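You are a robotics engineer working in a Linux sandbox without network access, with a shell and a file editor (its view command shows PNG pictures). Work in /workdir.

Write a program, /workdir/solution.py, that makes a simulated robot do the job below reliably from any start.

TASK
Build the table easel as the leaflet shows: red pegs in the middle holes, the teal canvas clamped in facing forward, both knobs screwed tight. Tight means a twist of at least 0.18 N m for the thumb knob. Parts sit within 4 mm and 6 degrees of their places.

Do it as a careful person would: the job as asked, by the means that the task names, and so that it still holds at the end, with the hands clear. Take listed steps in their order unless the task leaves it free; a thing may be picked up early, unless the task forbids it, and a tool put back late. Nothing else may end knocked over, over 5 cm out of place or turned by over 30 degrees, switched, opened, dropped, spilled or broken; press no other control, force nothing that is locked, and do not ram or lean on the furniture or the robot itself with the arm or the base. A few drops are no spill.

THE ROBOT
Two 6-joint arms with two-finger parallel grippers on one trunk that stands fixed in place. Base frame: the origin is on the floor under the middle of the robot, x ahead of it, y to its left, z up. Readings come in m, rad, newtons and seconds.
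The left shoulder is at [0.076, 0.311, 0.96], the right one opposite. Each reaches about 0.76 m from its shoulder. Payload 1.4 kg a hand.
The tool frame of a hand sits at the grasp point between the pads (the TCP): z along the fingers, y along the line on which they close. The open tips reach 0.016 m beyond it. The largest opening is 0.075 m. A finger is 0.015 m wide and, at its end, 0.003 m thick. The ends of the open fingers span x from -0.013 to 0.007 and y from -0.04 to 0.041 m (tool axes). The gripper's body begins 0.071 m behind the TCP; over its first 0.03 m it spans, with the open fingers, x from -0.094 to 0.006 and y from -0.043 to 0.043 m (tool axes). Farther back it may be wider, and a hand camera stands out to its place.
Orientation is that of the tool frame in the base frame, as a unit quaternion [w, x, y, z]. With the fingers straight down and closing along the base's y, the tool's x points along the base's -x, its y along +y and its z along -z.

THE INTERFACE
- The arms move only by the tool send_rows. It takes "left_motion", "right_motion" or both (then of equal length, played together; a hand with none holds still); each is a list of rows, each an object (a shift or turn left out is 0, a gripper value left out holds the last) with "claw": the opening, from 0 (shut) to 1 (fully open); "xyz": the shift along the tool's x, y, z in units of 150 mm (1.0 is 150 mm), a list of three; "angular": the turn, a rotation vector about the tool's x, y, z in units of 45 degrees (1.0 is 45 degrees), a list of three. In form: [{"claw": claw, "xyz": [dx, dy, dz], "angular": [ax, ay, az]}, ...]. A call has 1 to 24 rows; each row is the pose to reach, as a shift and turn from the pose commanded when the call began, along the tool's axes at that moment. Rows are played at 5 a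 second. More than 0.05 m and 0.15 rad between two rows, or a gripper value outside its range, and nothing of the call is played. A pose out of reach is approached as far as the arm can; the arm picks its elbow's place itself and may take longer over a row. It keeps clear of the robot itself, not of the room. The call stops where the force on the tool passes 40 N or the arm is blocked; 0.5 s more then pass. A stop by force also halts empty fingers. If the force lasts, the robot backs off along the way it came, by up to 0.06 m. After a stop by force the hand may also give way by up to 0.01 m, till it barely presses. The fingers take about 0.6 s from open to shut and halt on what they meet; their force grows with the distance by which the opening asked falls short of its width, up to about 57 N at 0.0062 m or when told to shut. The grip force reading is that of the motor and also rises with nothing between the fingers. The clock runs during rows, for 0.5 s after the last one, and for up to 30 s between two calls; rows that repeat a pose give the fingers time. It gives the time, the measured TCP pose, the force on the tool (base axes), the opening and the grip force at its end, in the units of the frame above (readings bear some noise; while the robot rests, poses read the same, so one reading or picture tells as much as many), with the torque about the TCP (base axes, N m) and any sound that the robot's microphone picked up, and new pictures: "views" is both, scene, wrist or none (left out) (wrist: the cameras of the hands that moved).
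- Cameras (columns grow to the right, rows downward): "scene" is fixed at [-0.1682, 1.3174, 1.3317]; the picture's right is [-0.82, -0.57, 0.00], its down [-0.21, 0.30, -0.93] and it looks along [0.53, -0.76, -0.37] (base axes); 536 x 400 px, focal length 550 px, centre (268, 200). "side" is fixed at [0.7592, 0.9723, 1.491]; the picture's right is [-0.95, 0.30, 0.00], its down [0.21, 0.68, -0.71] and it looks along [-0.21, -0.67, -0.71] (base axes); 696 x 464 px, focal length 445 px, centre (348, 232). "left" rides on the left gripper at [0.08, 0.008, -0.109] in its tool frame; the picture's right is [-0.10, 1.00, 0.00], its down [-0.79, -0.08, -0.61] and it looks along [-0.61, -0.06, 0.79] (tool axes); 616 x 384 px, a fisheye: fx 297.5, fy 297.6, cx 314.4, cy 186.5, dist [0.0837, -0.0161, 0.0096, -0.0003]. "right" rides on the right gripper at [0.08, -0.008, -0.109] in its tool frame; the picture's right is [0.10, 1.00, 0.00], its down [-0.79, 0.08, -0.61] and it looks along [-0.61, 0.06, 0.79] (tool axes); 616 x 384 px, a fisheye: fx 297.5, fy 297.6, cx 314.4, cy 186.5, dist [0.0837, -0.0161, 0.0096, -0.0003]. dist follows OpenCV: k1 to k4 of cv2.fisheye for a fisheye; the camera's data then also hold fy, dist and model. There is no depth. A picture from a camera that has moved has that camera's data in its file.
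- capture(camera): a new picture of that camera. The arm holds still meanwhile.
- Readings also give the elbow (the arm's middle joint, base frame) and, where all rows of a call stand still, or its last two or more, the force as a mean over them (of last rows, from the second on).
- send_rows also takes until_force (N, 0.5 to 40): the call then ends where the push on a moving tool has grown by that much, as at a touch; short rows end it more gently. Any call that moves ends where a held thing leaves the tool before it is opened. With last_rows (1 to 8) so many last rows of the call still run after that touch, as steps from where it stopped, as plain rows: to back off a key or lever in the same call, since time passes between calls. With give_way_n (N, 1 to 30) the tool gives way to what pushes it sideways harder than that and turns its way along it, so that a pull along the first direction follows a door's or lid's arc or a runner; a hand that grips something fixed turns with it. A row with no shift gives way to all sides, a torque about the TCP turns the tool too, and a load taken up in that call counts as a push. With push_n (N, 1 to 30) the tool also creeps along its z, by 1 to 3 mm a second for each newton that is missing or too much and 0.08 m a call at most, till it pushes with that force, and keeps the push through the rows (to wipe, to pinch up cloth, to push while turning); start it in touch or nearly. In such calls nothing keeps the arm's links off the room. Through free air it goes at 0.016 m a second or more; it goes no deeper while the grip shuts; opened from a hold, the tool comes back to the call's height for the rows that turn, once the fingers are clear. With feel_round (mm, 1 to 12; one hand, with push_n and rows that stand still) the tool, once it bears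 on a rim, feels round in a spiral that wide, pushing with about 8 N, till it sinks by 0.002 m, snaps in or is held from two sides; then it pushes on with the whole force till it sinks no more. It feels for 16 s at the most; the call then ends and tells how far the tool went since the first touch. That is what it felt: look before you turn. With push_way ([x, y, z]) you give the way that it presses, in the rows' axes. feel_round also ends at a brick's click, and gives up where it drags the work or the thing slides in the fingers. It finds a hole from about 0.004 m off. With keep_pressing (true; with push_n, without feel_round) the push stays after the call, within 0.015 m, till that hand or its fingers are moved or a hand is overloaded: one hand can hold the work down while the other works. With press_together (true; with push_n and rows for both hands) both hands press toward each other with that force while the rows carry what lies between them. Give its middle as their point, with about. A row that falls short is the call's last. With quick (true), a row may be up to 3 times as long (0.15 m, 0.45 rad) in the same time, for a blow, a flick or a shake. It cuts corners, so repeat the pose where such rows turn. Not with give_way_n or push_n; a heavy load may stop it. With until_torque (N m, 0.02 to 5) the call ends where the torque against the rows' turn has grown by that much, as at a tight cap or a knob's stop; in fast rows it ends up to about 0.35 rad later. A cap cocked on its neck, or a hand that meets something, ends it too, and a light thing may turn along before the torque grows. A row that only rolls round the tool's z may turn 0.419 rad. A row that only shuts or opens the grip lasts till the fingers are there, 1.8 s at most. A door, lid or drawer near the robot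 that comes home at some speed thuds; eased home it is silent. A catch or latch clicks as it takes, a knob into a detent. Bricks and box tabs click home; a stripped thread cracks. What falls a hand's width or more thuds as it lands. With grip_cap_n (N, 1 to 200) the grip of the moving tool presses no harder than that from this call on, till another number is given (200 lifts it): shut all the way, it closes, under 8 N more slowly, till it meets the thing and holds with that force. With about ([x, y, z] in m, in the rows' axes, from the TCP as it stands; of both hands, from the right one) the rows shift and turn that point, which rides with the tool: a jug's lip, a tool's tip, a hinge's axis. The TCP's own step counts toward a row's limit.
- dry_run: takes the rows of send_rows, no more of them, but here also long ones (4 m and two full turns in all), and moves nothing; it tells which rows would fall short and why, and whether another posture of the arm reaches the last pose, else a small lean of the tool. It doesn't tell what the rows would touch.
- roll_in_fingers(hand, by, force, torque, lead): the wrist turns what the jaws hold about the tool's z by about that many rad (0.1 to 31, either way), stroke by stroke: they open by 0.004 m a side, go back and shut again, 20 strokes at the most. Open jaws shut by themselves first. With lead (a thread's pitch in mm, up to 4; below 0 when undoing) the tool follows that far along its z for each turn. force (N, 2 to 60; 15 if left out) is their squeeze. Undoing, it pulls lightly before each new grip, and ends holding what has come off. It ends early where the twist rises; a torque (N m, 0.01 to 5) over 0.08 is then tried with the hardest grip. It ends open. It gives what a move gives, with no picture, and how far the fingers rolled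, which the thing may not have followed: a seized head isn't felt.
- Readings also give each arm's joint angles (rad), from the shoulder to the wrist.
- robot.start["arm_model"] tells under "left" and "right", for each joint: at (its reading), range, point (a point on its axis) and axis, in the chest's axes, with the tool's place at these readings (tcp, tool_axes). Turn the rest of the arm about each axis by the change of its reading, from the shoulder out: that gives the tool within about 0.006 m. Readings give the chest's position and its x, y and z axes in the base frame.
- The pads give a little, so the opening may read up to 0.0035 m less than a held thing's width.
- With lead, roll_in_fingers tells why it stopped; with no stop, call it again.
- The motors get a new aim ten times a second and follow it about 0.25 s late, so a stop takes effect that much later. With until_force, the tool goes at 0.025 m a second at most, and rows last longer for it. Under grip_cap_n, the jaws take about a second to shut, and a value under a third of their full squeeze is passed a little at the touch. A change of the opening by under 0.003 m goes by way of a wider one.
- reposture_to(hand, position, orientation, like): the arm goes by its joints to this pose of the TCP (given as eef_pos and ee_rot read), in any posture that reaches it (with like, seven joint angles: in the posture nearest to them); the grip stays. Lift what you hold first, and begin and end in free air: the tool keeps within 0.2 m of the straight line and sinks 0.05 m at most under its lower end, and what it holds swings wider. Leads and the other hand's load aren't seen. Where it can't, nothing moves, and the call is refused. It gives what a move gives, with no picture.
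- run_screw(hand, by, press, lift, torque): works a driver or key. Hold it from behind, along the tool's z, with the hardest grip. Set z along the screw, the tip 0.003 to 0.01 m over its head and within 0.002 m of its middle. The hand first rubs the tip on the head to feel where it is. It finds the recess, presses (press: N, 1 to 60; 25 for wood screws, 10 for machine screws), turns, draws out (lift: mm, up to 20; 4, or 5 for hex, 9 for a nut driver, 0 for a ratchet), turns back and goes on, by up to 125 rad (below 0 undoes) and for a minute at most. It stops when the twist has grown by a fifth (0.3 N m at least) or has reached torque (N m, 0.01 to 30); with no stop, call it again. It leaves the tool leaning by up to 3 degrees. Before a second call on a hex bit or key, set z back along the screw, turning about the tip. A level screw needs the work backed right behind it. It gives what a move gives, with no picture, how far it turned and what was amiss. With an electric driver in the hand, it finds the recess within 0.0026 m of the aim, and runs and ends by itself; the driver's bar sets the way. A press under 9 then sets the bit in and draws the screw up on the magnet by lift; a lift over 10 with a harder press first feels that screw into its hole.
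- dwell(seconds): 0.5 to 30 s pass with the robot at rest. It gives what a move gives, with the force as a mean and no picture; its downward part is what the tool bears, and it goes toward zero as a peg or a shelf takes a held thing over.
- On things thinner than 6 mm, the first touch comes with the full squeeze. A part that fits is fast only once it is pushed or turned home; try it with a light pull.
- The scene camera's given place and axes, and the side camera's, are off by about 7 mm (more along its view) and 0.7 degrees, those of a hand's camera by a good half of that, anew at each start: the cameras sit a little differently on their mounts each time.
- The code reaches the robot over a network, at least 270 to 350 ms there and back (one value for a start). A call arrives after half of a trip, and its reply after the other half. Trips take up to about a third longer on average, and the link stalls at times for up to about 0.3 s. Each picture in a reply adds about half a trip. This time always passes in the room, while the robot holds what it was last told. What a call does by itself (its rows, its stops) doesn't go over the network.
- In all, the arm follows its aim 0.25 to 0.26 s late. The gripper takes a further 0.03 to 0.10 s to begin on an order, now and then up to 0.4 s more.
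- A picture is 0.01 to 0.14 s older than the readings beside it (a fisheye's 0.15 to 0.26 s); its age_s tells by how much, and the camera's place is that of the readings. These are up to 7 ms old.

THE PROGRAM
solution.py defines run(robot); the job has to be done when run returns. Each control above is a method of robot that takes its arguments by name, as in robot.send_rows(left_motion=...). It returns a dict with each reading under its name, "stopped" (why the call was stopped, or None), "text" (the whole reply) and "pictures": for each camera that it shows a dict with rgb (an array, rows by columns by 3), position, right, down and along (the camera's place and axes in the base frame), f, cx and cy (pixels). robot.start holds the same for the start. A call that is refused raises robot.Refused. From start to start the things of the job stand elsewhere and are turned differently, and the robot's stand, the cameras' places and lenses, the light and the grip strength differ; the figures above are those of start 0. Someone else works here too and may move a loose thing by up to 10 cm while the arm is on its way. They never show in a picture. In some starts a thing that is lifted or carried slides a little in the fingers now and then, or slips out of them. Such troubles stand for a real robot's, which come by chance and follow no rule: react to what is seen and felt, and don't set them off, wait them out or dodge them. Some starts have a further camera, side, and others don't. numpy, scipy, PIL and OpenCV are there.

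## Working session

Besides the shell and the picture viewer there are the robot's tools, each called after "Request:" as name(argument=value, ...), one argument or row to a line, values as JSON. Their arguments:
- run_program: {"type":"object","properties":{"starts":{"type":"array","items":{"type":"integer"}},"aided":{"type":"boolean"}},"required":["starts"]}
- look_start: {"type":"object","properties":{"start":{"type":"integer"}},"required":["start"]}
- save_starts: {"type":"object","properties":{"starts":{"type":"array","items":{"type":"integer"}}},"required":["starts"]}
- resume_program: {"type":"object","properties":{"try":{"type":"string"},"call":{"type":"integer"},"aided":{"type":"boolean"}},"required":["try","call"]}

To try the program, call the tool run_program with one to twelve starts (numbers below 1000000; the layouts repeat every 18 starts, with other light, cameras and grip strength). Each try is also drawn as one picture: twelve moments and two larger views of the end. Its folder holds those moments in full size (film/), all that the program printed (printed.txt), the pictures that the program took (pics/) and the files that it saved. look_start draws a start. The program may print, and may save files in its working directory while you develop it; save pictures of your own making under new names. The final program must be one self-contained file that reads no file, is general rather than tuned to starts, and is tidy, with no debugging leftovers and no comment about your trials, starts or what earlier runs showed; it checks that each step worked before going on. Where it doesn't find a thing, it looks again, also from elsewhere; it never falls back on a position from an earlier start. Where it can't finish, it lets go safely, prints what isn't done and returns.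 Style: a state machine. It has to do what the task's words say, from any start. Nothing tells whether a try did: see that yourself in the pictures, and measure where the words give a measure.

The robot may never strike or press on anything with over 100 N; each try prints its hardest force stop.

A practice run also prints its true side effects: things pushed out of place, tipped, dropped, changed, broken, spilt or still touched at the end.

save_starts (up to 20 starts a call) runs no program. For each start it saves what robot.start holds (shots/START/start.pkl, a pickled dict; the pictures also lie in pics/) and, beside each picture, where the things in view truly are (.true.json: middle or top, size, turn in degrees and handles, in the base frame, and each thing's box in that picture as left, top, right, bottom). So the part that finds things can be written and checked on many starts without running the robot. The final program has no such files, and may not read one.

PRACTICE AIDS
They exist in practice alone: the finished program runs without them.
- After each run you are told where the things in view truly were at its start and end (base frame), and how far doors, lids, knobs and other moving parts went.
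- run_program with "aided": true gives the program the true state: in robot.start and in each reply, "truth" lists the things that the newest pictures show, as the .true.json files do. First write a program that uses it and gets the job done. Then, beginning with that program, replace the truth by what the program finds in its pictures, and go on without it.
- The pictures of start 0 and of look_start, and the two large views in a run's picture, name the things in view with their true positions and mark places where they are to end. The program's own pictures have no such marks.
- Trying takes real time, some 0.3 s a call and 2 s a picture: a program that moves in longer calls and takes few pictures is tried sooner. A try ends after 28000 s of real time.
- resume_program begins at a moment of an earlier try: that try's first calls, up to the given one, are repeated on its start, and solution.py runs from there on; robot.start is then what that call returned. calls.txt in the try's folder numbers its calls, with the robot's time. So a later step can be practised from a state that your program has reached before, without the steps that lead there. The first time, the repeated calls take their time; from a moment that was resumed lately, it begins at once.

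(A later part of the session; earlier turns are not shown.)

```bash
cd /workdir && cat src/j_hands.py
```

```text
from i_stand import *

# ---------------------------------------------------------------- handling parts

ON_TABLE = vec(0.002, 0.002, 2e-4, 1e-3, 1e-3, 0.02)
IN_HAND = vec(0.0015, 0.0005, 0.0015, 0.012, 0.03, 0.012)
BUMPED = vec(0.001, 0.001, 0, 0, 0, 0.008)
LOST = 2
LIGHT = ("upright", "peg", "ledge", "clamp", "rail", "knob", "cup")


def table_points(belief, region):
    x, y = np.meshgrid(np.linspace(*region[:2], 16), np.linspace(*region[2:], 20))
    points = np.column_stack([x.ravel(), y.ravel(), np.full(x.size, TABLE_Z + 0.015)])
    return points[belief.table.depth(points) < 0] if belief.table else points


class Hands(Driver):
    """Looks at parts, picks them up, sets them down and slides the easel."""

    def __init__(self, robot):
        super().__init__(robot)
        self.planner, self.views = Planner(self.belief), {}

    def look(self, arm, needed=None):
        """Take a picture, or two if nothing fits the first, and learn where the things near the
        camera are. Tells how well the needed body fits."""
        for _ in range(2):
            view = self.views[arm] = self.picture(arm)
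            eye = self.belief.camera(view)[:3, 3]
            near = [b for b in self.belief.bodies if b is needed or norm(b.middle - eye) < 0.25 + 2 * b.shape.radius]
            fits = self.belief.observe(view, sorted(near, key=lambda b: (b.kind != "foot", -b.shape.radius)), needed)
            self.seen(arm, view, fits)  #D
            telling = [fit.quality for fit in fits.values() if fit.lines > 15]
            if len(telling) < 2 or np.median(telling) > NO_FIT:
                break
        return fits.get(needed)

    def lose(self, body, text):
        body.missed = LOST
        raise Trouble(f"the {body.kind} {text}")

    def cover(self, points, count, earlier=()):
        """Take up to so many pictures that between them show these points on the table, above
        all those that the earlier views do not show."""
        views, wanted, random = [], np.ones(len(points)), self.belief.random
        placed = self.belief.placed(self.arms.values())
        for view in earlier:
            wanted *= 1 - 0.7 * shown(self.arms[view.hand], view.q, points, placed)
        enough = 0.12 * wanted.sum()
        for _ in range(count if len(points) else 0):
            options = []
            for arm in self.arms.values():
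                room = self.room(arm)
                room.other = None
                for target in random.choice(points, 4, p=wanted / wanted.sum()):
                    options += [(shown(arm, q, points, placed), arm, q)
                                for q in vantages(arm, target, room, (0.17, 0.42), random)[:8]]
            for shows, arm, q in sorted(options, key=lambda option: -option[0] @ wanted)[:3]:
                try:
                    self.park(self.other(arm))
                    self.travel(arm, q, opening=None if self.belief.held(arm) else FULL_OPENING, patience=60)
                except Trouble:
                    continue
                self.look(arm)
                views.append(self.views[arm])
                wanted *= 1 - 0.9 * shows
                break
            if len(views) > 1 and wanted.sum() < enough:
                break
        return views

    def watch(self, arm, points, bodies, lines=(), shunned=()):
        """Bring the arm's camera to a good look at two bodies, clear of the poses that the other
        hand is to go through. Tells whether it could."""
        other, room = self.other(arm), self.room(arm, FULL_OPENING)
        held = self.belief.held(other)
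        room.obstacles += [(shape, T) for T in lines for shape in (jaws(40), PALM, CAMERA)]
        room.obstacles += [(held.shape, T @ held.local) for T in lines if held]
        postures = best_vantages(self.belief, arm, other, points, bodies, room)
        for q in [q for q in postures if all(joint_way(q, old) > 0.12 for old in shunned)][:6]:
            try:
                self.travel(arm, q, opening=None if self.belief.held(arm) else FULL_OPENING, patience=40)
                return True
            except Trouble:
                pass
        return False

    def views_of(self, arm, bodies, point, count=2):
        """Look at two bodies, near this point, from up to so many sides."""
        views = []
        for _ in range(count):
            if self.watch(arm, [point], bodies, shunned=[view.q for view in views]):
                self.look(arm, bodies[1])
                views.append(self.views[arm])
        return views

    def park(self, arm):
        """Take the arm out to its side; if the other arm is in the way, that one goes first."""
        if joint_way(arm.q, parked(arm)) < 0.03:
            return
        try:
            self.travel(arm, parked(arm), patience=120)
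        except Trouble:
            self.travel(self.other(arm), parked(self.other(arm)))
            self.travel(arm, parked(arm))

    def go(self, arm, T, **options):
        """Travel to a pose of the tool; the other arm makes way if it has to."""
        q = arm.solve(T)[0]
        alone = self.room(arm, FULL_OPENING)
        alone.obstacles = []
        way = np.linspace(arm.q, q, 12)
        near_other = alone.gaps(way, True)
        alone.other = None
        if (near_other < alone.gaps(way, True)).any():
            self.park(self.other(arm))
        self.travel(arm, q, **options)

    def withdraw(self, arm, up=EZ):
        """Take the hand straight away from the things round it."""
        T, room, best = arm.tool(), self.room(arm), None
        x, z = T[:3, 0], T[:3, 2]
        for way in (up, up - z, -z, x - z, -x - z, x, -x, 0.4 * x - z, -0.4 * x - z):
            for length in (0.03, 0.05):
                goal = moved(T, unit(way) * length)
                Q, spare = arm.solve(np.array([blend(T, goal, s) for s in np.linspace(0, 1, 8)]))
                gaps = room.gaps(Q, True)
                worth = (min(room.gaps(Q[-1])[0], 0.02) + 3 * min(gaps.min() - min(gaps[0], 0.004), 0)
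                         + 0.1 * min(spare.min() - 0.03, 0) - 0.05 * length)
                if best is None or worth > best[0]:
                    best = worth, goal
        arm.bias = np.zeros(6)
        self.line(arm, best[1], 0.05)

    def widest_opening(self, arm, q, width):
        """How far the jaws may open round something this wide, in this posture."""
        options = [opening_for(width, side) for side in (0.013, 0.010, 0.007)]
        gaps = [min(self.room(arm, o).gaps(q, True)[0], 0.008) for o in options]
        return options[np.argmax(np.round(gaps, 3))]

    def has_moved(self, body, view):
        """Whether the view shows a lying body plainly better somewhere else nearby; if so, it is put there."""
        belief, (x, y, _), reach = self.belief, body.middle, 0.11 + body.shape.radius
        with belief.lacking([body]):
            T = find(belief, [view], body.kind, (x - reach, x + reach, y - reach, y + reach))
            if T is None or norm(apply(T, body.shape.middle) - body.middle) < 0.008:
                return False
            there, here = (support(belief, [view], body.kind, at, rest_doubt(body.kind, at)) for at in (T, body.pose))
        print("  moved?", body.kind, there, here, T[:3, 3] * 1e3)  #D
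        if there[0] / (there[1] + 3) < max(here[0] / (here[1] + 3) + 0.12, GOOD_FIT):
            return False
        belief.put(body, None, T, rest_doubt(body.kind, T))
        learn_from(belief, [view], body)
        body.missed = 0
        return True

    def confirm(self, arm, body, least):
        """Look whether a body still lies where it did."""
        block = self.belief.block_under(body) if body.kind == "canvas" else None
        fit = self.look(arm, block or body)
        if fit.lines > 10 and fit.quality < 0.75 and body.parent is None and body.kind in LIGHT:
            if self.has_moved(body, self.views[arm]):
                raise Trouble(f"the {body.kind} has been moved")
        if fit.lines > 10 and fit.quality < least:
            self.lose(block or body, "is not where it was")
        return fit.quality

    def grip(self, body, hold, way=EZ):
        """Take hold of a body where it is, coming in against this way."""
        arm, belief = hold.arm, self.belief
        if body.parent is None:
            belief.loosen(body, ON_TABLE * vec(1, 1, 0, 0, 0, 1))
        opening = self.widest_opening(arm, arm.solve(body.pose @ hold.T)[0], hold.opening(0))
        self.go(arm, moved(body.pose @ hold.T, LIFT * way), opening=opening)
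        quality = self.confirm(arm, body, NO_FIT)
        self.hover(arm, moved(body.pose @ hold.T, 0.018 * way))
        self.confirm(arm, body, FAIR_FIT if quality < FAIR_FIT else 0.0)
        self.close_on(body, hold.arm, hold.T, hold.grasp.width, hold.skew)
        slid = (inv(body.pose @ hold.T) @ arm.tool())[:3, 3] * vec(1, 0, 1)
        belief.put(body, arm, arm.tool() @ inv(hold.grasp.T @ shift(*slid)), np.zeros(6))
        belief.loosen(body, IN_HAND, arm.tool())
        belief.loosen(body, (0, 0, 0, 0, 0, hold.skew / 3), shift(*arm.tool()[:3, 3]))

    def close_on(self, body, arm, tool, width, skew=0.0):
        """Glide to this pose on the body and shut the jaws; they have to meet it at this width."""
        for _ in range(3):
            self.glide(arm, body.pose @ tool, 0.004)
            miss = apart(arm.tool(), body.pose @ tool)[0]
            if miss < 0.002:
                break
        print("  grip miss", delta(body.pose @ tool, arm.tool()))  #D
        if miss > 0.006:
            raise Trouble(f"the fingers stop {miss * 1000:.0f} mm from their place on the {body.kind}")
        before = arm.opening
        self.jaws_to(arm, 0.0)
        shut = arm.opening
        print("  opening %.1f" % (shut * 1e3))  #D
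        if not -0.004 < shut - width < 0.002 + 0.015 * abs(skew):
            self.jaws_to(arm, before)
            self.lose(body, f"should hold the jaws {width * 1000:.0f} mm apart, but they shut to {shut * 1000:.0f} mm")

    def pick(self, body, hold):
        """Grip a body and lift it. The canvas takes its block along as it turns into the jaws."""
        block = self.belief.block_under(body) if body.kind == "canvas" else None
        offset = block and inv(body.pose) @ block.pose
        self.grip(body, hold)
        if block:
            self.belief.put(block, None, laid_flat(block, body.pose @ offset), ON_TABLE * vec(2, 2, 1, 1, 1, 3))
        before = body.local  #D
        start = hold.arm.tool()
        self.line(hold.arm, moved(start, LIFT * EZ))
        fit = self.look(hold.arm, body)
        print("  in hand change", delta(before, body.local))  #D
        if fit.lines > 25 and fit.quality < NO_FIT + 0.1:
            self.glide(hold.arm, start, 0.004)
            self.let_go(body, None, body.last_rest, ON_TABLE)
            self.withdraw(hold.arm)
            self.lose(body, "does not sit in the fingers as it should")

    def as_held(self, body):
        """The hold in which the body now truly sits."""
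        return Hold(body.parent, Grasp(inv(body.local), body.parent.opening + 0.001, 0.0), np.eye(4), 1.0)

    def let_go(self, body, parent, T, doubt):
        arm = body.parent
        self.relax(arm)
        self.belief.put(body, parent, T, doubt)
        self.jaws_to(arm, self.widest_opening(arm, arm.q, arm.opening))
        arm.bias = np.zeros(6)

    def set_down(self, body, spot):
        arm, grasp = body.parent, self.as_held(body).grasp
        tools = [moved(spot, rise * EZ) @ hold.T for rise in (0, 0.003, 0.006)
                 for hold in self.planner.picks(body, moved(spot, rise * EZ), choices=[grasp], arms=[arm])
                 if abs((spot @ hold.T)[2, 1]) < 0.2]
        if not tools:
            raise Trouble(f"the {body.kind} cannot be set down as it is held")
        self.go(arm, moved(tools[0], 0.03 * EZ), speed=0.15)
        self.look(arm, body)
        self.hover(arm, moved(tools[0], 0.008 * EZ))
        self.glide(arm, moved(tools[0], -0.002 * EZ))
        self.let_go(body, None, laid_flat(body, body.pose), ON_TABLE)
        self.withdraw(arm)
        fit = self.look(arm, body)
        if fit.lines > 10 and fit.quality < NO_FIT:
            body.missed = LOST

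    def drag(self, foot, hold, T):
        """Move the held foot toward T, and pull the harder next time the more it lags. Tells the lag."""
        arm = hold.arm
        self.follow(arm, self.straight(arm, arm.tool(arm.aim), T @ hold.T, 4), 0.06)
        arm.bias = arm.bias + 0.7 * np.clip(arm.aim - arm.q, -0.04, 0.04)
        print("  slid", delta(T, foot.pose), arm.bias * 1e3)  #D
        return apart(T, foot.pose)[0]

    def slide(self, foot, hold, path):
        """Take hold of the easel's foot and slide it along the table through these poses."""
        arm = hold.arm
        self.park(self.other(arm))
        self.grip(foot, hold)
        try:
            for T in path[1:] + path[-1:]:
                if not any(self.drag(foot, hold, T) < 0.013 for _ in range(3)):
                    break
        finally:
            self.let_go(foot, None, laid_flat(foot, foot.pose), ON_TABLE * vec(2, 2, 1, 1, 1, 2))
        self.withdraw(arm)
        self.look(arm, foot)
        print("  easel at", delta(path[-1], foot.pose))  #D
```

```bash
cd /workdir && export OMP_NUM_THREADS=1 OPENBLAS_NUM_THREADS=1; ls runs | tail -13; cat rel.py; PYTHONPATH=$PYTHONPATH:/workdir python3 rel.py $(ls -d runs/023_*138*) peg | head -80
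```

```text
022_start129
023_start130
023_start131
023_start132
023_start133
023_start134
023_start135
023_start136
023_start137
023_start138
023_start139
023_start140
023_start141
# true poses of the easel's parts relative to their places, over time:  rel.py run kind
exec(open('/workdir/dev.py').read())
run,kinds=sys.argv[1],sys.argv[2:]; PL=sum(leaflet_steps(),[]); last={}; F=None; n=0
for name,kw,r in load(run):
    if name in('note','start') or not isinstance(r,dict): continue
    n+=1
    for x in r.get('truth',[]):
        if KIND[x['name']]=='foot': F=x
    for x in r.get('truth',[]):
        k=KIND[x['name']]
        if k in kinds and F:
            T=true_pose(F); c=apply(inv(T),x['centre'])
            P=min((p for p in PL if p.kind==k),key=lambda p:norm(apply(p.local,SHAPES[k].middle)-c)); d=(apply(inv(P.local),c)-SHAPES[k].middle)*1e3
            if norm(d)<25:
                v=np.r_[d,(x['yaw']-F['yaw']+180)%360-180,x['tilt']]
                if id(P) not in last or np.abs(v-last[id(P)])[[0,1,2,4] if k in ROUND else slice(None)].max()>3.1: print(n,name,k,np.round(v,1)); last[id(P)]=v
136 send_rows peg [  -2.5    2.6   24.7   20.0   78.0]
142 send_rows peg [  -0.9   -0.3   19.2   19.0   79.0]
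144 send_rows peg [  -0.7   -0.2   13.7   17.0   80.0]
145 send_rows peg [  -0.1   -0.2    9.2   17.0   79.0]
148 send_rows peg [  -0.1    0.1    2.8   18.0   80.0]
209 send_rows peg [   1.0   -0.4   24.1   51.0   78.0]
212 send_rows peg [  -0.5    0.2   11.7   49.0   78.0]
213 send_rows peg [   0.1    0.6    5.0   50.0   78.0]
216 send_rows peg [   0.2    0.8   -0.5   51.0   78.0]
220 send_rows peg [   0.5   -0.4    0.2   28.0   82.0]
417 send_rows peg [   0.3   -0.3   -0.4   27.0   83.0]
759 send_rows peg [  -0.9   -0.9    2.7   25.0   83.0]
975 send_rows peg [  -0.2   -0.6    6.0   20.0   84.0]
1054 send_rows peg [  -0.4   -1.3    9.5   13.0   87.0]
```

```bash
cd /workdir && cat src/f_motion.py
```

```text
from e_belief import *

# ---------------------------------------------------------------- keeping clear

FAR = 0.03
TRAVEL_GAP = 0.018
LINK_RADIUS = 0.042


class Trouble(Exception):
    """A step did not work; the text says what was seen or felt."""


class Stopped(Trouble):
    """A move ended early: on a force, on a torque or because the arm was blocked."""


class Unsuited(Trouble):
    """The easel does not stand well for a step."""


def link_balls(places, ways):
    """Centres of balls that cover an arm: upper arm, bent forearm, wrist and the motor that stands out from it."""
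    shares, hump = np.linspace(0, 1, 6)[:, None], vec(0, 0.1, 0.13, 0.09, 0.045, 0)[:, None]
    upper, fore = (places[..., k, None, :] * (1 - shares) + places[..., k + 1, None, :] * shares for k in (1, 2))
    fore = fore + hump * np.cross(places[..., 3:4, :] - places[..., 2:3, :], ways[..., 2:3, :])
    wrist = places[..., 4:5, :] + vec(0, 0.067)[:, None] * ways[..., 4:5, :]
    return np.concatenate([upper[..., 1:5, :], fore, wrist], -2)


def lowest(shape, poses):
    """How far the shape keeps above the table at each pose."""
    return (poses[:, 2, :3] @ shape.corners.T).min(1) + poses[:, 2, 3] - TABLE_Z


def hand_gaps(poses, opening, obstacles, on_table=False):
    """The least gap, up to FAR, of a hand at each of these poses. With on_table, the fingertips
    may come down to the table."""
    fingers = jaws(round(opening * 1000))
    gaps = [lowest(PALM, poses), lowest(CAMERA, poses), np.full(len(poses), FAR)]
    tips = lowest(fingers, poses)
    gaps.append(np.where(tips > -0.0015, FAR, tips) if on_table else tips)
    gaps += [shape_gap(shape, poses, still, T, FAR)
             for shape in (fingers, PALM, CAMERA) for still, T in obstacles]
    return np.min(gaps, axis=0)


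class Room:
    """What an arm has to keep clear of, with its opening and its load as (shape, pose in the
    tool)."""

    def __init__(self, arm, opening, obstacles, load=None, other=None):
        self.arm, self.opening, self.load = arm, opening, load
        self.obstacles, self.other = list(obstacles), other

    def gaps(self, Q, on_table=False):
        """The least gap, up to FAR, at each of these joint readings. With on_table, the
        fingertips and the load may come down to the table."""
        poses, *joints = self.arm.links(np.atleast_2d(Q))
        balls, trunk = link_balls(*joints), [(TRUNK, np.eye(4))]
        gaps = [hand_gaps(poses, self.opening, self.obstacles + trunk, on_table)]
        moving = [(shape, poses) for shape in (jaws(round(self.opening * 1000)), PALM, CAMERA)]
        if self.load:
            shape, where = self.load[0], poses @ self.load[1]
            moving.append((shape, where))
            gaps += [shape_gap(shape, where, still, T, FAR) for still, T in self.obstacles + trunk]
            gaps += [] if on_table else [lowest(shape, where)]
        for still, T in self.obstacles:
            gaps.append(still.gap(apply(inv(T), balls), FAR + LINK_RADIUS).min(1) - LINK_RADIUS)
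        if self.other:
            gaps += self.gaps_to_other_arm(moving, balls)
        return np.min(gaps, axis=0)

    def gaps_to_other_arm(self, moving, balls):
        extra = 0.012
        T, *joints = self.other.links(self.other.q)
        theirs, reach = link_balls(*joints), FAR + LINK_RADIUS + extra
        gaps = [np.linalg.norm(balls[:, :, None] - theirs, axis=3).min((1, 2)) - 2 * LINK_RADIUS]
        for shape, where in moving:
            local = (theirs - where[:, None, :3, 3]) @ where[:, :3, :3]
            gaps.append(shape.gap(local, reach).min(1) - LINK_RADIUS)
        for still in (jaws(round(self.other.opening * 1000)), PALM, CAMERA):
            gaps.append(still.gap(apply(inv(T), balls), reach).min(1) - LINK_RADIUS)
            gaps += [shape_gap(shape, where, still, T, FAR + extra) for shape, where in moving]
        return [gap - extra for gap in gaps]

    def route(self, start, goal, random, patience):
        """Waypoints of a clear way between two postures, or None. Two trees of ways grow from
        the ends; near the ends, the way may be as tight as they are."""
        ends, widening = np.minimum(self.gaps([start, goal]) - 0.002, TRAVEL_GAP), 0.25

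        def advance(a, b):
            """How far from a toward b the way is clear."""
            Q = np.linspace(a, b, 2 + int(joint_way(a, b) / 0.010))
            needed = np.minimum(np.minimum(ends[0] + widening * joint_way(Q, start),
                                           ends[1] + widening * joint_way(Q, goal)), TRAVEL_GAP)
            for first in range(1, len(Q), 16):
                tight = np.flatnonzero(self.gaps(Q[first:first + 16]) < needed[first:first + 16])
                if len(tight):
                    return Q[max(first + tight[0] - 2, 0)]
            return b

        if advance(start, goal) is goal:
            return [start, goal]
        trees = [[start]], [[goal]]
        for attempt in range(patience):
            mine, theirs = trees[attempt % 2], trees[1 - attempt % 2]
            widening = 0.25 / (1 + attempt / 40)
            way = mine[random.integers(len(mine)) * (random.random() < 0.7)]
            via = advance(way[-1], self.waypoint(way[-1], theirs[0][0], attempt, random))
            if joint_way(via, way[-1]) < 0.015:
                continue
            mine.append(way + [via])
            for rest in (theirs[0], min(theirs, key=lambda w: joint_way(w[-1], via)))[len(theirs) == 1:]:
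                if advance(via, rest[-1]) is rest[-1]:
                    way = mine[-1] + rest[::-1]
                    way, k = way[::-1] if attempt % 2 else way, 1
                    while k < len(way) - 1:
                        if advance(way[k - 1], way[k + 1]) is way[k + 1]:
                            del way[k]
                        else:
                            k += 1
                    return way
        return None

    def waypoint(self, near, far, attempt, random):
        """A posture worth trying on the way: raised, drawn back, and more random as attempts fail."""
        wild = min(attempt / 60, 1) * random.random()
        q = near + random.uniform(0, 0.6) ** 2 * (far - near) * (random.random() > wild)
        T = forward(self.arm.hand, q + random.normal(0, 0.02 + 0.3 * wild ** 2, 6))
        inward = unit((arm_base(self.arm.hand) - T[:3, 3]) * vec(1, 1, 0))
        T = moved(T, random.uniform(0, 0.4) ** 2 * EZ + random.uniform(0, 0.33) ** 2 * inward
                  - random.uniform(0, 0.3) ** 2 * T[:3, 2] + random.normal(0, 0.06 * wild, 3))
        return np.clip(inverse(self.arm.hand, T)[0], JOINT_LOW + vec(1, 1, 3, 1, 1, 1) / 10, JOINT_HIGH - 0.1)


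def joint_way(a, b):
    """About how far the hand's farthest point travels between two postures."""
    return np.linalg.norm((a - b) * vec(0.55, 0.5, 0.4, 0.28, 0.22, 0.14), axis=-1)


# ---------------------------------------------------------------- moving the arms

# How far a joint's command has to lead before friction lets the joint follow.
STICTION = vec(4, 17, 13, 13, 10, 7) * 1e-3
SHAKE = STICTION * vec(1, 1, -1, 1, 1, 1)
STIFFNESS = vec(80, 80, 80, 10, 10, 10)
DROOP = vec(0, 1.5, 3.3, -1, 0, 0) * 1e-3
WEIGHT = {"upright": 0.4, "ledge": 1.1, "canvas": 0.6, "clamp": 0.5, "rail": 0.2}


def tool_reading(reply, hand):
    w, x, y, z = reply[hand + "_ee_rot"]
    return pose(Rotation.from_quat([x, y, z, w]).as_matrix(), reply[hand + "_eef_pos"])


def give(arm, Q, force, point):
    """By how much the commands must lead the joints for a point of the tool to exert this force."""
    T, places, ways = arm.links(Q)
    levers = (T[..., :3, :] @ np.r_[point, 1])[..., None, :] - places
    return (ways * np.cross(levers, force)).sum(-1) / STIFFNESS


def shaken(Q, strength):
    """These postures with a small shake added, which keeps the joints from sticking."""
    return Q + (strength * (-1) ** np.arange(len(Q)))[:, None] * SHAKE


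class Driver:
    """Moves the arms and takes pictures, and keeps the belief's readings up to date."""

    def __init__(self, robot):
        self.robot, start = robot, robot.start
        self.belief = Belief({hand: inv(tool_reading(start, hand)) @ camera_pose(start["pictures"][hand])
                              for hand in HANDS})
        self.arms = self.belief.arms
        self.read(start)
        for hand, arm in self.arms.items():
            arm.command, arm.lens = tool_reading(start, hand), Lens(start["pictures"][hand])
            arm.aim = arm.q

    def other(self, arm):
        return next(a for a in self.arms.values() if a is not arm)

    def read(self, reply):
        self.reply = reply
        for hand, arm in self.arms.items():
            self.belief.arm_moved(arm, inverse(hand, tool_reading(reply, hand))[0])
            arm.opening = reply[hand + "_opening"]
            arm.force = np.array(reply[hand + "_contact_force"], float)
        return reply

    def picture(self, arm):
        shot = self.robot.capture(camera=arm.hand)["pictures"][arm.hand]
        view = View(self.arms, arm.hand, shot)
        arm.table_colour = view.table_colour
        return view

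    def room(self, arm, opening=None):
        """The arm's surroundings as they are believed to be now."""
        held = self.belief.held(arm)
        return Room(arm, arm.opening if opening is None else opening, self.belief.placed(without=[held]),
                    held and (held.shape, held.local), self.other(arm))

    def send(self, arm, poses, opening=None, **options):
        """Command these poses, one per row."""
        for first in range(0, len(poses), 24):
            rows = []
            for T in poses[first:first + 24]:
                step = inv(arm.command) @ T
                rows.append({"xyz": (step[:3, 3] / 0.15).tolist(),
                             "angular": (rotvec(step) / (np.pi / 4)).tolist()})
                if opening is not None:
                    rows[-1]["claw"] = float(np.clip(opening / FULL_OPENING, 0, 1))
            reply = self.read(self.robot.send_rows(**{arm.hand + "_motion": rows}, **options))
            arm.command = T
            held = self.belief.held(arm)
            stop = reply["stopped"] or "out of reach" in reply["text"] and "the arm fell short of its way"
            if stop:
                self.resume(arm, reply)
            if held and opening is None and arm.opening < 0.004:
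                raise Trouble(f"the jaws are empty: the {held.kind} has slipped out")
            if stop:
                raise Stopped(stop.split(";")[0])
        return reply

    def resume(self, arm, reply):
        """After a call that ended where it liked, command the pose at which the tool rests."""
        arm.command, arm.aim = tool_reading(reply, arm.hand), arm.q
        try:
            self.read(self.robot.reposture_to(hand=arm.hand, position=list(reply[arm.hand + "_eef_pos"]),
                                              orientation=list(reply[arm.hand + "_ee_rot"])))
        except self.robot.Refused:
            pass

    def play(self, arm, Q, **options):
        """Command these joint readings, one per row; steps that are too long are divided."""
        Q, held = np.array(Q) + arm.bias - DROOP, self.belief.held(arm)
        if held:
            Q += give(arm, Q, WEIGHT.get(held.kind, 0.0) * EZ, apply(held.local, held.shape.middle))
        Q = np.clip(Q, JOINT_LOW - 0.02, JOINT_HIGH + 0.02)
        poses, last = [], arm.command
        for T in forward(arm.hand, Q):
            distance, angle = apart(last, T)
            n = 1 + int(max(distance / 0.048, angle / 0.145))
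            poses += [blend(last, T, (k + 1) / n) for k in range(n)]
            last = T
        return self.send(arm, poses, **options)

    def paced(self, arm, way, speed):
        """Postures along these waypoints, one per row, at up to this speed and gently at the ends."""
        Q = np.vstack([np.linspace(a, b, 2 + int(joint_way(a, b) / 0.004)) for a, b in zip(way, way[1:])])
        T = forward(arm.hand, Q)
        cosines = (np.einsum("nij,nij->n", T[1:, :3, :3], T[:-1, :3, :3]) - 1) / 2
        rows = np.max([np.linalg.norm(np.diff(T[:, :3, 3], axis=0), axis=1) / (0.2 * speed),
                       np.arccos(np.clip(cosines, -1, 1)) / min(0.13, speed),
                       np.abs(np.diff(Q[:, 2])) / np.clip(0.15 * Q[1:, 2], 0.04, 0.2)], axis=0)
        rows = np.r_[0, np.cumsum(rows + 1e-9)]
        n = int(rows[-1] + 2.5)
        steps = np.minimum(np.minimum(np.arange(1, n + 1), np.arange(n, 0, -1)) / 2.5, 1)
        at = np.cumsum(steps) / steps.sum() * rows[-1]
        return np.column_stack([np.interp(at, rows, joint) for joint in Q.T])

    def follow(self, arm, way, speed, **options):
        """Go along the waypoints, leading each joint by its friction."""
        Q = self.paced(arm, way, speed)
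        lead, leads = np.zeros(6), []
        for step in np.diff(np.vstack([way[0], Q]), axis=0):
            lead = np.clip(lead + 4 * step, -0.7 * STICTION, 0.7 * STICTION)
            leads.append(lead)
        arm.aim = way[-1]
        return self.play(arm, np.vstack([Q + leads, Q[-1] + lead]), **options)

    def travel(self, arm, goal, speed=0.2, opening=None, patience=400):
        """Go to a posture along a clear way. If the arm is stopped, it steps back and tries
        once more, slowly."""
        widest = None if opening is None else max(opening, arm.opening)
        for last_try in (False, True):
            way = self.room(arm, opening=widest).route(arm.q, goal, self.belief.random, patience)
            if way is None:
                raise Trouble(f"no clear way for the {arm.hand} arm")
            arm.bias, arm.rests = np.zeros(6), 0
            try:
                self.follow(arm, way, 0.08 if last_try else speed, opening=opening)
                return
            except Stopped:
                Q = np.vstack([way[0], self.paced(arm, way, 0.1)])
                here = np.argmin(joint_way(Q, arm.q))
                self.follow(arm, [arm.q, *Q[max(here - 4, 0):here + 1][::-1]], 0.08)
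                if last_try:
                    raise

    def straight(self, arm, start, goal, count=None):
        """Postures that take the tool along a straight line."""
        count = count or 2 + int(apart(start, goal)[0] / 0.01)
        return arm.solve(np.array([blend(start, goal, s) for s in np.linspace(0, 1, count)]))[0]

    def line(self, arm, goal, speed=0.06, **options):
        return self.follow(arm, self.straight(arm, arm.tool(), goal), speed, **options)

    def glide(self, arm, goal, step=0.002, shake=1.3, push=None, **options):
        """Go straight to the goal in small, shaken steps, so that friction leaves little of a
        miss. push is a force and the point of the tool that is to exert it."""
        start = arm.tool(arm.aim)
        distance, angle = apart(start, goal)
        Q = self.straight(arm, start, goal, 2 + int(max(distance / step, angle / 0.02)))[1:]
        arm.aim, tail = Q[-1], shake * vec(1, 1, 0.9, 0.75, 0.55, 0)
        Q = shaken(np.vstack([Q, np.tile(Q[-1], (6, 1))]), np.r_[np.full(len(Q), shake), tail])
        return self.play(arm, Q + (give(arm, Q, *push) if push else 0), **options)

    def hover(self, arm, goal, step=0.004):
        """Glide to a goal in free air, and make up from then on for the sag that shows there."""
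        self.glide(arm, goal, step)
        arm.rests = min(arm.rests + 1, 4)
        arm.bias = arm.bias + (arm.aim - arm.q) / (arm.rests + 0.7)

    def relax(self, arm):
        """Stop pressing on whatever the tool touches."""
        arm.aim = arm.q
        self.play(arm, [arm.q, arm.q])

    def jaws_to(self, arm, opening, **options):
        return self.send(arm, [arm.command] * 2, opening, **options)
```

```bash
cd /workdir && export OMP_NUM_THREADS=1 OPENBLAS_NUM_THREADS=1; sed -i 's/>3.1:/>float(os.environ.get("LIM",3.1)):/' rel.py; LIM=0.9 PYTHONPATH=$PYTHONPATH:/workdir python3 rel.py runs/023_start138 peg | tail -n +14 | head -50; cat f.sh; ./f.sh runs/023_start138/log.txt | awk '$1>600' | cut -c1-150 | head -120
```

```text
165 send_rows peg [   0.6    0.2    2.3   19.0   81.0]
209 send_rows peg [   1.0   -0.4   24.1   51.0   78.0]
212 send_rows peg [  -0.5    0.2   11.7   49.0   78.0]
212 send_rows peg [  -0.3    0.1    2.7   19.0   81.0]
213 send_rows peg [   0.1    0.6    5.0   50.0   78.0]
216 send_rows peg [   0.2    0.8   -0.5   51.0   78.0]
219 send_rows peg [  -0.8    0.7   -0.2   51.0   78.0]
220 send_rows peg [   0.5   -0.4    0.2   28.0   82.0]
248 send_rows peg [   0.6    0.2    2.3   20.0   81.0]
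249 send_rows peg [  -0.4    0.1    2.9   20.0   81.0]
250 send_rows peg [  -0.0   -0.3   -0.2   29.0   81.0]
251 send_rows peg [   0.4    0.7   -0.0   30.0   81.0]
252 send_rows peg [   0.2   -0.5    0.7   28.0   82.0]
252 send_rows peg [  -0.7   -0.7    1.7   25.0   81.0]
253 send_rows peg [  -0.1   -0.8    2.0   30.0   82.0]
256 send_rows peg [  -1.0   -0.5    0.8   28.0   82.0]
288 send_rows peg [  -1.5   -0.6    1.1   30.0   82.0]
307 send_rows peg [  -0.6   -0.7    1.5   26.0   83.0]
308 send_rows peg [  -0.2   -0.5    0.6   26.0   82.0]
309 send_rows peg [  -0.6   -0.7    1.5   27.0   83.0]
310 send_rows peg [  -1.1   -0.4    0.2   33.0   80.0]
311 capture peg [  -1.1   -0.4    0.2   32.0   81.0]
312 capture peg [  -1.1   -0.4    0.2   29.0   82.0]
314 send_rows peg [  -1.0   -0.5    0.8    7.0   83.0]
314 send_rows peg [  -1.1   -0.4    0.2   25.0   83.0]
348 send_rows peg [   0.1   -0.4    0.2    7.0   83.0]
348 send_rows peg [   0.7   -0.5    0.6   27.0   83.0]
390 send_rows peg [  -0.6   -0.4    0.1   27.0   83.0]
418 send_rows peg [   0.8   -0.4    0.4   27.0   83.0]
450 send_rows peg [  -0.6   -0.6    1.4   29.0   83.0]
478 send_rows peg [  -0.1   -0.7    1.7    6.0   83.0]
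521 send_rows peg [  -1.5   -0.6    1.3    7.0   83.0]
523 send_rows peg [  -0.1   -0.7    1.7    6.0   83.0]
631 send_rows peg [  -0.6   -0.5    0.8    7.0   82.0]
632 send_rows peg [  -0.6   -0.5    0.8    7.0   83.0]
639 send_rows peg [  -0.6   -0.5    0.8    7.0   82.0]
645 send_rows peg [  -0.6   -0.5    0.8    7.0   83.0]
647 send_rows peg [  -0.6   -0.5    0.8    7.0   82.0]
648 send_rows peg [  -0.6   -0.5    0.8    7.0   83.0]
670 send_rows peg [  -0.6   -0.5    0.8    7.0   82.0]
672 send_rows peg [  -0.6   -0.5    0.8    7.0   83.0]
678 send_rows peg [  -0.6   -0.5    0.8    7.0   82.0]
680 send_rows peg [  -0.6   -0.5    0.8    7.0   83.0]
694 send_rows peg [  -0.6   -0.5    0.8    7.0   82.0]
701 send_rows peg [  -0.6   -0.5    0.8    7.0   83.0]
709 send_rows peg [  -0.6   -0.5    0.8    7.0   82.0]
711 send_rows peg [  -0.6   -0.5    0.8    7.0   83.0]
725 send_rows peg [  -0.6   -0.5    0.8    7.0   82.0]
733 send_rows peg [  -0.6   -0.5    0.8    7.0   83.0]
734 send_rows peg [  -0.6   -0.5    0.8    7.0   82.0]
#!/bin/bash
grep -v "^ adv\|^seen\|^lined\|^ in\|  slid \|opening\|grip miss\|in hand\|turned\|^released\|entered\|== CHOOSE\|misplacement\|== CHECK\|  look \|cand \|teal\|^ ring" $@
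== SURVEY upright 0 call 0 t 0 cpu 2
== SWEEP upright 0 call 26 t 49 cpu 46
  far []
== FETCH upright 0 call 26 t 49 cpu 49
  fetch upright 1.00 False
  take upright 1.29 left 31 skew 0 
== FIT upright 0 call 34 t 94 cpu 51
== SWEEP upright 1 call 55 t 135 cpu 57
  far []
== FETCH upright 1 call 55 t 135 cpu 58
  fetch upright 0.99 False
  take upright 1.35 left 19 skew 0 
== FIT upright 1 call 65 t 160 cpu 59
== SWEEP peg 2 call 99 t 228 cpu 67
  far []
== FETCH peg 2 call 99 t 228 cpu 67
  fetch peg 0.91 False
  take peg 0.98 right 4 skew 0 [ 350.9 -266.2  747.0]
== FETCH peg 2 call 118 t 275 cpu 74
  fetch peg 0.91 False
  take peg 1.18 left 2 skew 0 
== FIT peg 2 call 129 t 304 cpu 78
== SWEEP peg 3 call 168 t 376 cpu 85
  far []
== FETCH peg 3 call 168 t 376 cpu 85
  fetch peg 0.93 False
  take peg 0.91 left 13 skew 0 [ 353.7 -154.8  747.0]
  moved? peg (np.float64(14.65553580111414), np.float64(27.919999999999995)) (np.float64(19.60999318058463), np.float64(27.919999999999995)) [ 570.3  
== FETCH peg 3 call 188 t 431 cpu 96
  fetch peg 0.93 False
  take peg 1.11 right 5 skew 0 
  moved? peg (np.float64(16.319999999999997), np.float64(17.319999999999997)) (np.float64(0.0), np.float64(32.8)) [ 403.9 -233.2  747.0]
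Trouble while trying to pick up the next part: the peg has been moved
   at confirm:2308 < grip:2320 < pick:2351 < pick:3375 < take:3354 < fetch:3399
== RECOVER peg 3 call 192 t 445 cpu 98
== FETCH peg 3 call 192 t 445 cpu 98
  fetch peg 0.93 False
  take peg 1.10 right 9 skew 0 
== FIT peg 3 call 200 t 461 cpu 100
== SWEEP ledge 4 call 223 t 504 cpu 106
  far []
== FETCH ledge 4 call 223 t 504 cpu 106
  fetch ledge 0.35 False
Trouble while trying to pick up the next part: no hand can bring the ledge to its place
   at unblock:3422 < fetch:3401
== RECOVER ledge 4 call 223 t 504 cpu 108
== FETCH ledge 4 call 223 t 504 cpu 108
  fetch ledge 0.35 False
== ARRANGE ledge 4 call 223 t 504 cpu 108
   way 9 [ 425.7   80.1] -72 2 ['clamp', 'rail', 'knob']
== CLEAR ledge 4 call 223 t 504 cpu 124
  clear clamp [ 599.3 -426.6  740.0]
== FETCH ledge 4 call 241 t 569 cpu 132
  fetch ledge 0.85 False
== ARRANGE ledge 4 call 241 t 569 cpu 132
   way 8 [ 424.5  123.0] -67 2 []
  slide left 50 8 of 8
  easel at [   6.0    4.2    0.0   -0.0    0.0   -1.5]
== FETCH ledge 4 call 260 t 633 cpu 157
  fetch ledge 0.69 True
  take ledge 0.74 left 51 skew 0 
== FIT ledge 4 call 268 t 652 cpu 159
== SWEEP canvas 5 call 317 t 758 cpu 165
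  far []
== FETCH canvas 5 call 317 t 758 cpu 166
  fetch canvas 0.68 False
== ARRANGE canvas 5 call 317 t 758 cpu 168
   way 6 [ 446.0  148.9] -119 2 []
  slide left 9 4 of 6
  easel at [   1.0   -1.2    0.1    0.0   -0.0    0.7]
  slide right 20 3 of 3
  easel at [   6.1  -15.7    0.0   -0.0    0.0    5.0]
== FETCH canvas 5 call 352 t 871 cpu 203
  fetch canvas 0.87 False
  take canvas 0.92 right 14 skew -16 
Trouble while trying to pick up the next part: the canvas block is not where it was
   at lose:2185 < confirm:2310 < grip:2322 < pick:2351 < pick:3375 < take:3354 < fetch:3399
== RECOVER canvas 5 call 356 t 884 cpu 208
== SEARCH canvas 5 call 358 t 888 cpu 208
  search canvas block True [ 735.5  -67.9  753.0]  [([0.737, -0.062, 0.753], -102.0, 0)]
== SWEEP canvas 5 call 367 t 923 cpu 214
  far []
== FETCH canvas 5 call 367 t 923 cpu 215
  fetch canvas 0.86 False
  take canvas 0.59 right 14 skew -16 
Trouble while trying to pick up the next part: the canvas block is not where it was
   at lose:2185 < confirm:2310 < grip:2322 < pick:2351 < pick:3375 < take:3354 < fetch:3399
== RECOVER canvas 5 call 371 t 936 cpu 218
== SEARCH canvas 5 call 373 t 940 cpu 219
  search canvas block True [ 736.5  -68.4  752.9]  [([0.737, -0.062, 0.753], -102.0, 0)]
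== SWEEP canvas 5 call 381 t 967 cpu 225
  far [('canvas', array([ 736.4,  -68.4,  796.6]))]
== FETCH canvas 5 call 381 t 967 cpu 225
  fetch canvas 0.86 False
== ARRANGE canvas 5 call 381 t 967 cpu 226
   way 2 [ 446.0  138.4] -124 0 []
   way 5 [ 431.0  108.4] -74 0 []
   way 5 [ 446.0   93.4] -124 0 []
   way 7 [ 446.0  153.4] -174 0 []
   way 7 [ 491.0  153.4] -174 0 []
   way 6 [ 446.0  198.4] -164 0 []
   way 5 [ 446.0  123.4] -154 0 []
   way 7 [ 491.0  198.4] -174 0 []
   way 9 [ 506.0  153.4] 166 0 []
   way 7 [ 431.0  108.4] -174 0 []
   way 8 [ 476.0  108.4] 176 0 []
   way 8 [ 446.0  198.4] 176 0 []
  slide left 30 2 of 2
  easel at [  -5.3   -4.8   -0.0    0.0   -0.0    1.8]
== FETCH canvas 5 call 393 t 1021 cpu 279
  fetch canvas 0.74 True
  take canvas 0.21 right 14 skew -16 
Trouble while trying to pick up the next part: the canvas block is not where it was
   at lose:2185 < confirm:2310 < grip:2322 < pick:2351 < pick:3375 < take:3354 < fetch:3399
== RECOVER canvas 5 call 398 t 1038 cpu 282
== SEARCH canvas 5 call 400 t 1043 cpu 282
  search canvas block True [ 735.0  -68.2  752.9]  [([0.737, -0.062, 0.753], -102.0, 0)]
== SWEEP canvas 5 call 409 t 1074 cpu 288
  far [('canvas', array([ 734.9,  -67.8,  796.6]))]
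== FETCH canvas 5 call 409 t 1074 cpu 290
```

```bash
cd /workdir && cat src/c_parts.py src/l_screwing.py
```

```text
from b_shapes import *

# ---------------------------------------------------------------- the parts, in metres

TABLE_Z = 0.74
LEAN = rad(12)
POST_X = 0.05
POST_LENGTH, STUD_END, MIDDLE_HOLE = 0.2455, 0.267, 0.070
MORTISE_DEPTH = 0.0378
CUP_X, CANVAS_X = 0.106, 0.076

# The top of the foot's cross bar, with z along the uprights and y to the back.
BAR = shift(0, -0.0132, 0.0548) @ turn(EX, -LEAN)
ON_SIDE = turn(EX, np.pi / 2)
BOTH = (-1, 1)

SHAPES = {
    "foot": Shape(
        [slab(0.028, 0.205, 0, 0.034, x=s * 0.099) for s in BOTH]
        + [slab(0.174, 0.030, 0.007, 0.027, y=0.0776), apply(BAR, slab(0.170, 0.038, -0.044, 0))],
        [(apply(BAR, oblong(0.0204, 0.0144, 0, s * POST_X)), BAR[:3, 2]) for s in BOTH]),
    "upright": Shape(
        [slab(0.020, 0.014, 0, 0.234),
         np.vstack([oblong(0.020, 0.014, 0.234), oblong(0.012, 0.0075, POST_LENGTH)]),
         turned((0.0026, POST_LENGTH), (0.0026, STUD_END - 0.003), (0.0008, STUD_END))],
        [(apply(shift(0, 0, MIDDLE_HOLE + k * 0.02) @ ON_SIDE, circle(0.0033, s * 0.007, sides=12)),
          -s * EY) for s in BOTH for k in (-1, 0, 1)]),
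    "peg": Shape([turned((0.007, 0), (0.007, 0.016)),
                  turned((0.0015, -0.02), (0.0029, -0.016), (0.0029, 0))]),
    "ledge": Shape(
        [slab(0.262, 0.058, 0, 0.014), slab(0.152, 0.005, 0.014, 0.020, y=-0.020)],
        [(oblong(0.0213, 0.015, 0.014, s * POST_X, 0.014), EZ) for s in BOTH]
        + [(circle(0.0165, 0.014, s * CUP_X, -0.001, 32), EZ) for s in BOTH]),
    "canvas": Shape([slab(2 * CANVAS_X, 0.016, 0, 0.102)]),
    "clamp": Shape(
        [slab(0.140, 0.048, 0.004, 0.017), slab(0.140, 0.005, 0, 0.004, y=-0.0215)],
        [(oblong(0.021, 0.015, 0.017, s * POST_X, 0.009), EZ) for s in BOTH]),
    "rail": Shape([slab(0.140, 0.022, 0, 0.012)],
                  [(circle(0.0036, 0.012, s * POST_X, 0, 12), EZ) for s in BOTH]),
    "knob": Shape([turned((0.0078, 0), (0.0078, 0.005)),
                   turned((0.0136, 0.005), (0.0136, 0.0175), (0.009, 0.0193), (0.003, 0.020))]),
    "cup": Shape([turned((0.0135, 0), (0.0157, 0.003), (0.0157, 0.013)),
                  turned((0.019, 0.013), (0.019, 0.028))], plain_above=0.02),
    "peg block": Shape([slab(0.084, 0.032, 0, 0.026)]),
    "canvas block": Shape([slab(0.176, 0.060, 0, 0.026)]),
    "leaflet": Shape([[(s * 0.21, y, z) for s in BOTH
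                       for y, z in ((-0.0965, 0), (0.045, 0.265), (0.048, 0.263), (-0.093, 0))]]),
}
PAINTING = Shape([slab(0.1504, 0.0002, 0.0008, 0.1012, y=-0.008)])

# How each part lies on the table, and the turns about its z axis that leave it the same.
LYING = {kind: np.eye(4) for kind in SHAPES}
LYING.update(upright=shift(0, 0, 0.007) @ ON_SIDE, peg=shift(0, 0, 0.007) @ ON_SIDE)
SYMMETRY = {"upright": 2, "rail": 2, "peg": 24, "knob": 24, "cup": 24}
SPINS = {kind: np.array([turn(EZ, 2 * np.pi * k / SYMMETRY.get(kind, 1))
                         for k in range(SYMMETRY.get(kind, 1))]) for kind in SHAPES}
ROUND = ("peg", "knob", "cup")


class Place:
    """Where a part belongs, in the foot's frame. It goes in along its own -z, and first meets
    the easel at the distance entry from there."""

    def __init__(self, kind, x, y, z, entry, turned_by=np.eye(4)):
        self.kind, self.entry = kind, entry
        self.local = BAR @ shift(x, y, z - MORTISE_DEPTH) @ turned_by
        self.body, self.done = None, False


def leaflet_steps():
    """The places in the leaflet's order, step by step."""
    shelf = MIDDLE_HOLE + 0.021
    return [[Place("upright", s * POST_X, 0, 0, MORTISE_DEPTH) for s in BOTH],
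            [Place("peg", s * POST_X, -0.007, MIDDLE_HOLE, 0.020, ON_SIDE) for s in BOTH],
            [Place("ledge", 0, -0.014, shelf - 0.014, STUD_END - shelf + 0.014)],
            [Place("canvas", 0, -0.016, shelf, 0.006)],
            [Place("clamp", 0, -0.009, shelf + 0.098, STUD_END - shelf - 0.098)],
            [Place("rail", 0, 0, POST_LENGTH, STUD_END - POST_LENGTH)],
            [Place("knob", s * POST_X, 0, POST_LENGTH + 0.012, STUD_END - POST_LENGTH - 0.012)
             for s in BOTH],
            [Place("cup", s * CUP_X, -0.015, shelf - 0.014, 0.014) for s in BOTH]]


# A finger by its cross-sections: level along the tool's z, thickness, back edge.
FINGER_LEVELS = ((0.0154, 0.0024, -0.0067), (-0.0117, 0.0073, -0.0266),
                 (-0.0494, 0.023, -0.084), (-0.063, 0.0231, -0.098))
FINGER_FRONT, FULL_OPENING = 0.006, 0.0749


def finger_shape(side):
    a, b, c, d = (np.array([(x, y, z) for x in (FINGER_FRONT, back) for y in (0, side * thick)])
                  for z, thick, back in FINGER_LEVELS)
    return Shape([np.vstack([a, b]), np.vstack([b, c, d])], crease=np.pi)


FINGERS = {side: finger_shape(side) for side in BOTH}
PALM = Shape([box(-0.094, 0.007, -0.045, 0.045, -0.105, -0.067),
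              turned((0.033, -0.20), (0.033, -0.105))[::2] + vec(-0.044, 0, 0)])
CAMERA = Shape([np.vstack([box(0.076, 0.088, -0.024, 0.024, -0.142, -0.093),
                           box(0.065, 0.103, -0.024, 0.024, -0.128, -0.109)]),
                box(-0.02, 0.07, -0.014, 0.014, -0.132, -0.110)])
TRUNK = Shape([box(-0.12, 0.155, -0.40, 0.40, 0.80, 0.95)])


@functools.cache
def jaws(opening):
    """Both fingers as one shape, at an opening in whole millimetres."""
    return Shape([solid.corners + s * opening / 2000 * EY
                  for s in BOTH for solid in FINGERS[s].solids], crease=np.pi)
from k_fitting import *

# ---------------------------------------------------------------- screwing a knob on

ROLLS = rad(np.arange(0, 720, 6))
KNOB_WIDTH, KNOB_OPENING, PITCH = 0.0275, 0.042, 0.001
TWIST = 0.25
SHORTEST_STROKE = rad(45)


class Stroke:
    """A turn of the hand about a knob's axis, clockwise from the first angle to the last."""

    def __init__(self, arm, tool, first, last):
        self.arm, self.tool, self.first, self.last = arm, tool, first, last
        self.length = last - first
        self.worth = min(self.length, 3.2) * (1 - 2.5 * norm(apply(tool, WRIST_IN_TOOL)[:2]))

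    def tool_at(self, angle):
        return turn(EZ, -angle) @ self.tool

    def angle_now(self, axis):
        middle = (self.first + self.last) / 2
        return middle + wrap(-yaw_of(inv(axis) @ self.arm.tool() @ inv(self.tool)) - middle)

    def postures(self, axis, first, last):
        angles = np.linspace(first, last, 3 + int(abs(last - first) / 0.15))
        return self.arm.solve(np.array([axis @ self.tool_at(a) for a in angles]))[0]


def longest_stroke(room, axes, tool):
    """The longest turn that the arm can make with this tool pose on a knob at each of these poses."""
    spins, good = np.array([turn(EZ, -a) for a in ROLLS[:len(ROLLS) // 2]]), True
    for axis in axes:
        Q, spare = room.arm.solve(axis @ spins @ tool)
        good = good & (spare > 0.08)
        if good.any():
            good[good] = room.gaps(Q[good]) > 0.003
    runs, count = ndimage.label(np.tile(good, 2))
    run = ROLLS[runs == 1 + np.argmax(np.bincount(runs)[1:])] if count else np.zeros(1)
    return Stroke(room.arm, tool, run[0], run[-1])


class Screwing(Fitting):
    """Sets a knob on its stud and turns it, stroke by stroke, until it is tight."""

    stroke = None

    def stroke_with(self, arm, tool, depths):
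        room = Room(arm, KNOB_OPENING, self.belief.placed([self.body]))
        return longest_stroke(room, [self.axis_at(depth) for depth in depths], tool)

    def best_stroke(self):
        return max((self.stroke_with(arm, grasp.T, (0.036, 0.006, 0.0))
                    for arm in self.hands.arms.values() for grasp in GRASPS["knob"]),
                   key=lambda stroke: stroke.worth)

    def choose_spin(self):
        self.stroke = self.stroke_with(self.arm, inv(self.body.local), (self.place.entry + HOVER, 0.004))
        if self.stroke.length < rad(20):
            raise Trouble("the knob cannot be turned on its stud as it is held")
        self.spin = turn(EZ, -self.stroke.first)

    def clear_stroke(self):
        """Keep the watching arm out of the turning hand's way."""
        Q = self.stroke.postures(self.axis_at(self.depth()), self.stroke.first, self.stroke.last)
        if Room(self.arm, KNOB_OPENING, [], other=self.hands.other(self.arm)).gaps(Q).min() < 0.015:
            self.hands.park(self.hands.other(self.arm))
            self.watcher = None

    def install(self):
        """Set the held knob on its stud and give it a first turn, so that the thread takes."""
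        self.approach()
        self.enter()
        self.advance(0.002, 0.6, 0.003, 2)
        self.clear_stroke()
        self.turn_knob(self.depth(), 0.12)
        self.release()

    def turn_knob(self, depth, speed):
        """One stroke with the knob in the jaws. Tells how far it went and whether the twist ended it."""
        stroke, axis = self.stroke, self.axis_at(depth - 0.0015)
        first, stopped = stroke.angle_now(axis), False
        try:
            self.hands.follow(self.arm, stroke.postures(axis, first, stroke.last), speed, until_torque=TWIST)
        except Stopped as stop:
            if "torque" not in str(stop):
                raise
            stopped = True
        return stroke.angle_now(axis) - first, stopped

    def tighten(self):
        """Turn the knob on its stud until it rests on the rail and twice resists the full twist."""
        hands, knob, way = self.hands, self.body, self.axes()[:, 2]
        self.stroke = stroke = self.best_stroke()
        if stroke.length < SHORTEST_STROKE:
            raise Unsuited("no hand has room to turn the knob")
        self.arm = arm = stroke.arm
        print("  stroke", arm.hand, np.degrees([stroke.first, stroke.last, np.arccos(-stroke.tool[2, 2])]))  #D
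        self.clear_stroke()
        hands.go(arm, self.axis_at(self.depth() + 0.03) @ stroke.tool_at(stroke.first), opening=KNOB_OPENING)
        self.see_knob()
        hands.hover(arm, self.axis_at(self.depth() + 0.012) @ stroke.tool_at(stroke.first))
        stops = 0
        for count in range(int(12 * 2 * np.pi / stroke.length)):
            if count % 3 == 0 or stops:
                self.see_knob()
            depth = self.depth()
            hands.close_on(knob, arm, inv(knob.pose) @ self.axis_at(depth) @ stroke.tool_at(stroke.first), KNOB_WIDTH)
            try:
                turned_by, stopped = self.turn_knob(depth, 0.14 if depth > 0.0015 else 0.09)
            finally:
                hands.relax(arm)
                hands.jaws_to(arm, KNOB_OPENING)
            knob.local = off(knob.local, -min(turned_by / (2 * np.pi) * PITCH, max(depth, 0)))
            self.belief.loosen(knob, (0, 0, 0.0003, 0, 0, 0), knob.pose)
            self.belief.loosen(self.foot, BUMPED * (2 if stopped else 0.5))
            print("  turned %.0f" % np.degrees(turned_by), stopped, "depth %.1f" % (depth * 1e3), tr(hands.robot.last, "knob"))  #D
            stops = stops + 1 if stopped else 0
            if stops > 1 and turned_by < rad(40) or stops > 3:
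                break
            axis = self.axis_at(self.depth())
            hands.follow(arm, stroke.postures(axis, stroke.angle_now(axis), stroke.first), 0.2)
        self.see_knob()
        hands.line(arm, moved(arm.tool(), 0.035 * way))
        if stops < 2:
            raise Trouble("the knob turns on and on without getting tight")
        if self.depth() > 0.002:
            raise Trouble(f"the knob sticks {self.depth() * 1000:.0f} mm above the rail")

    def see_knob(self):
        fit = self.hands.look(self.arm, self.body)
        if fit.lines > 10 and fit.quality < NO_FIT:
            self.hands.lose(self.body, "is not on its stud")
```

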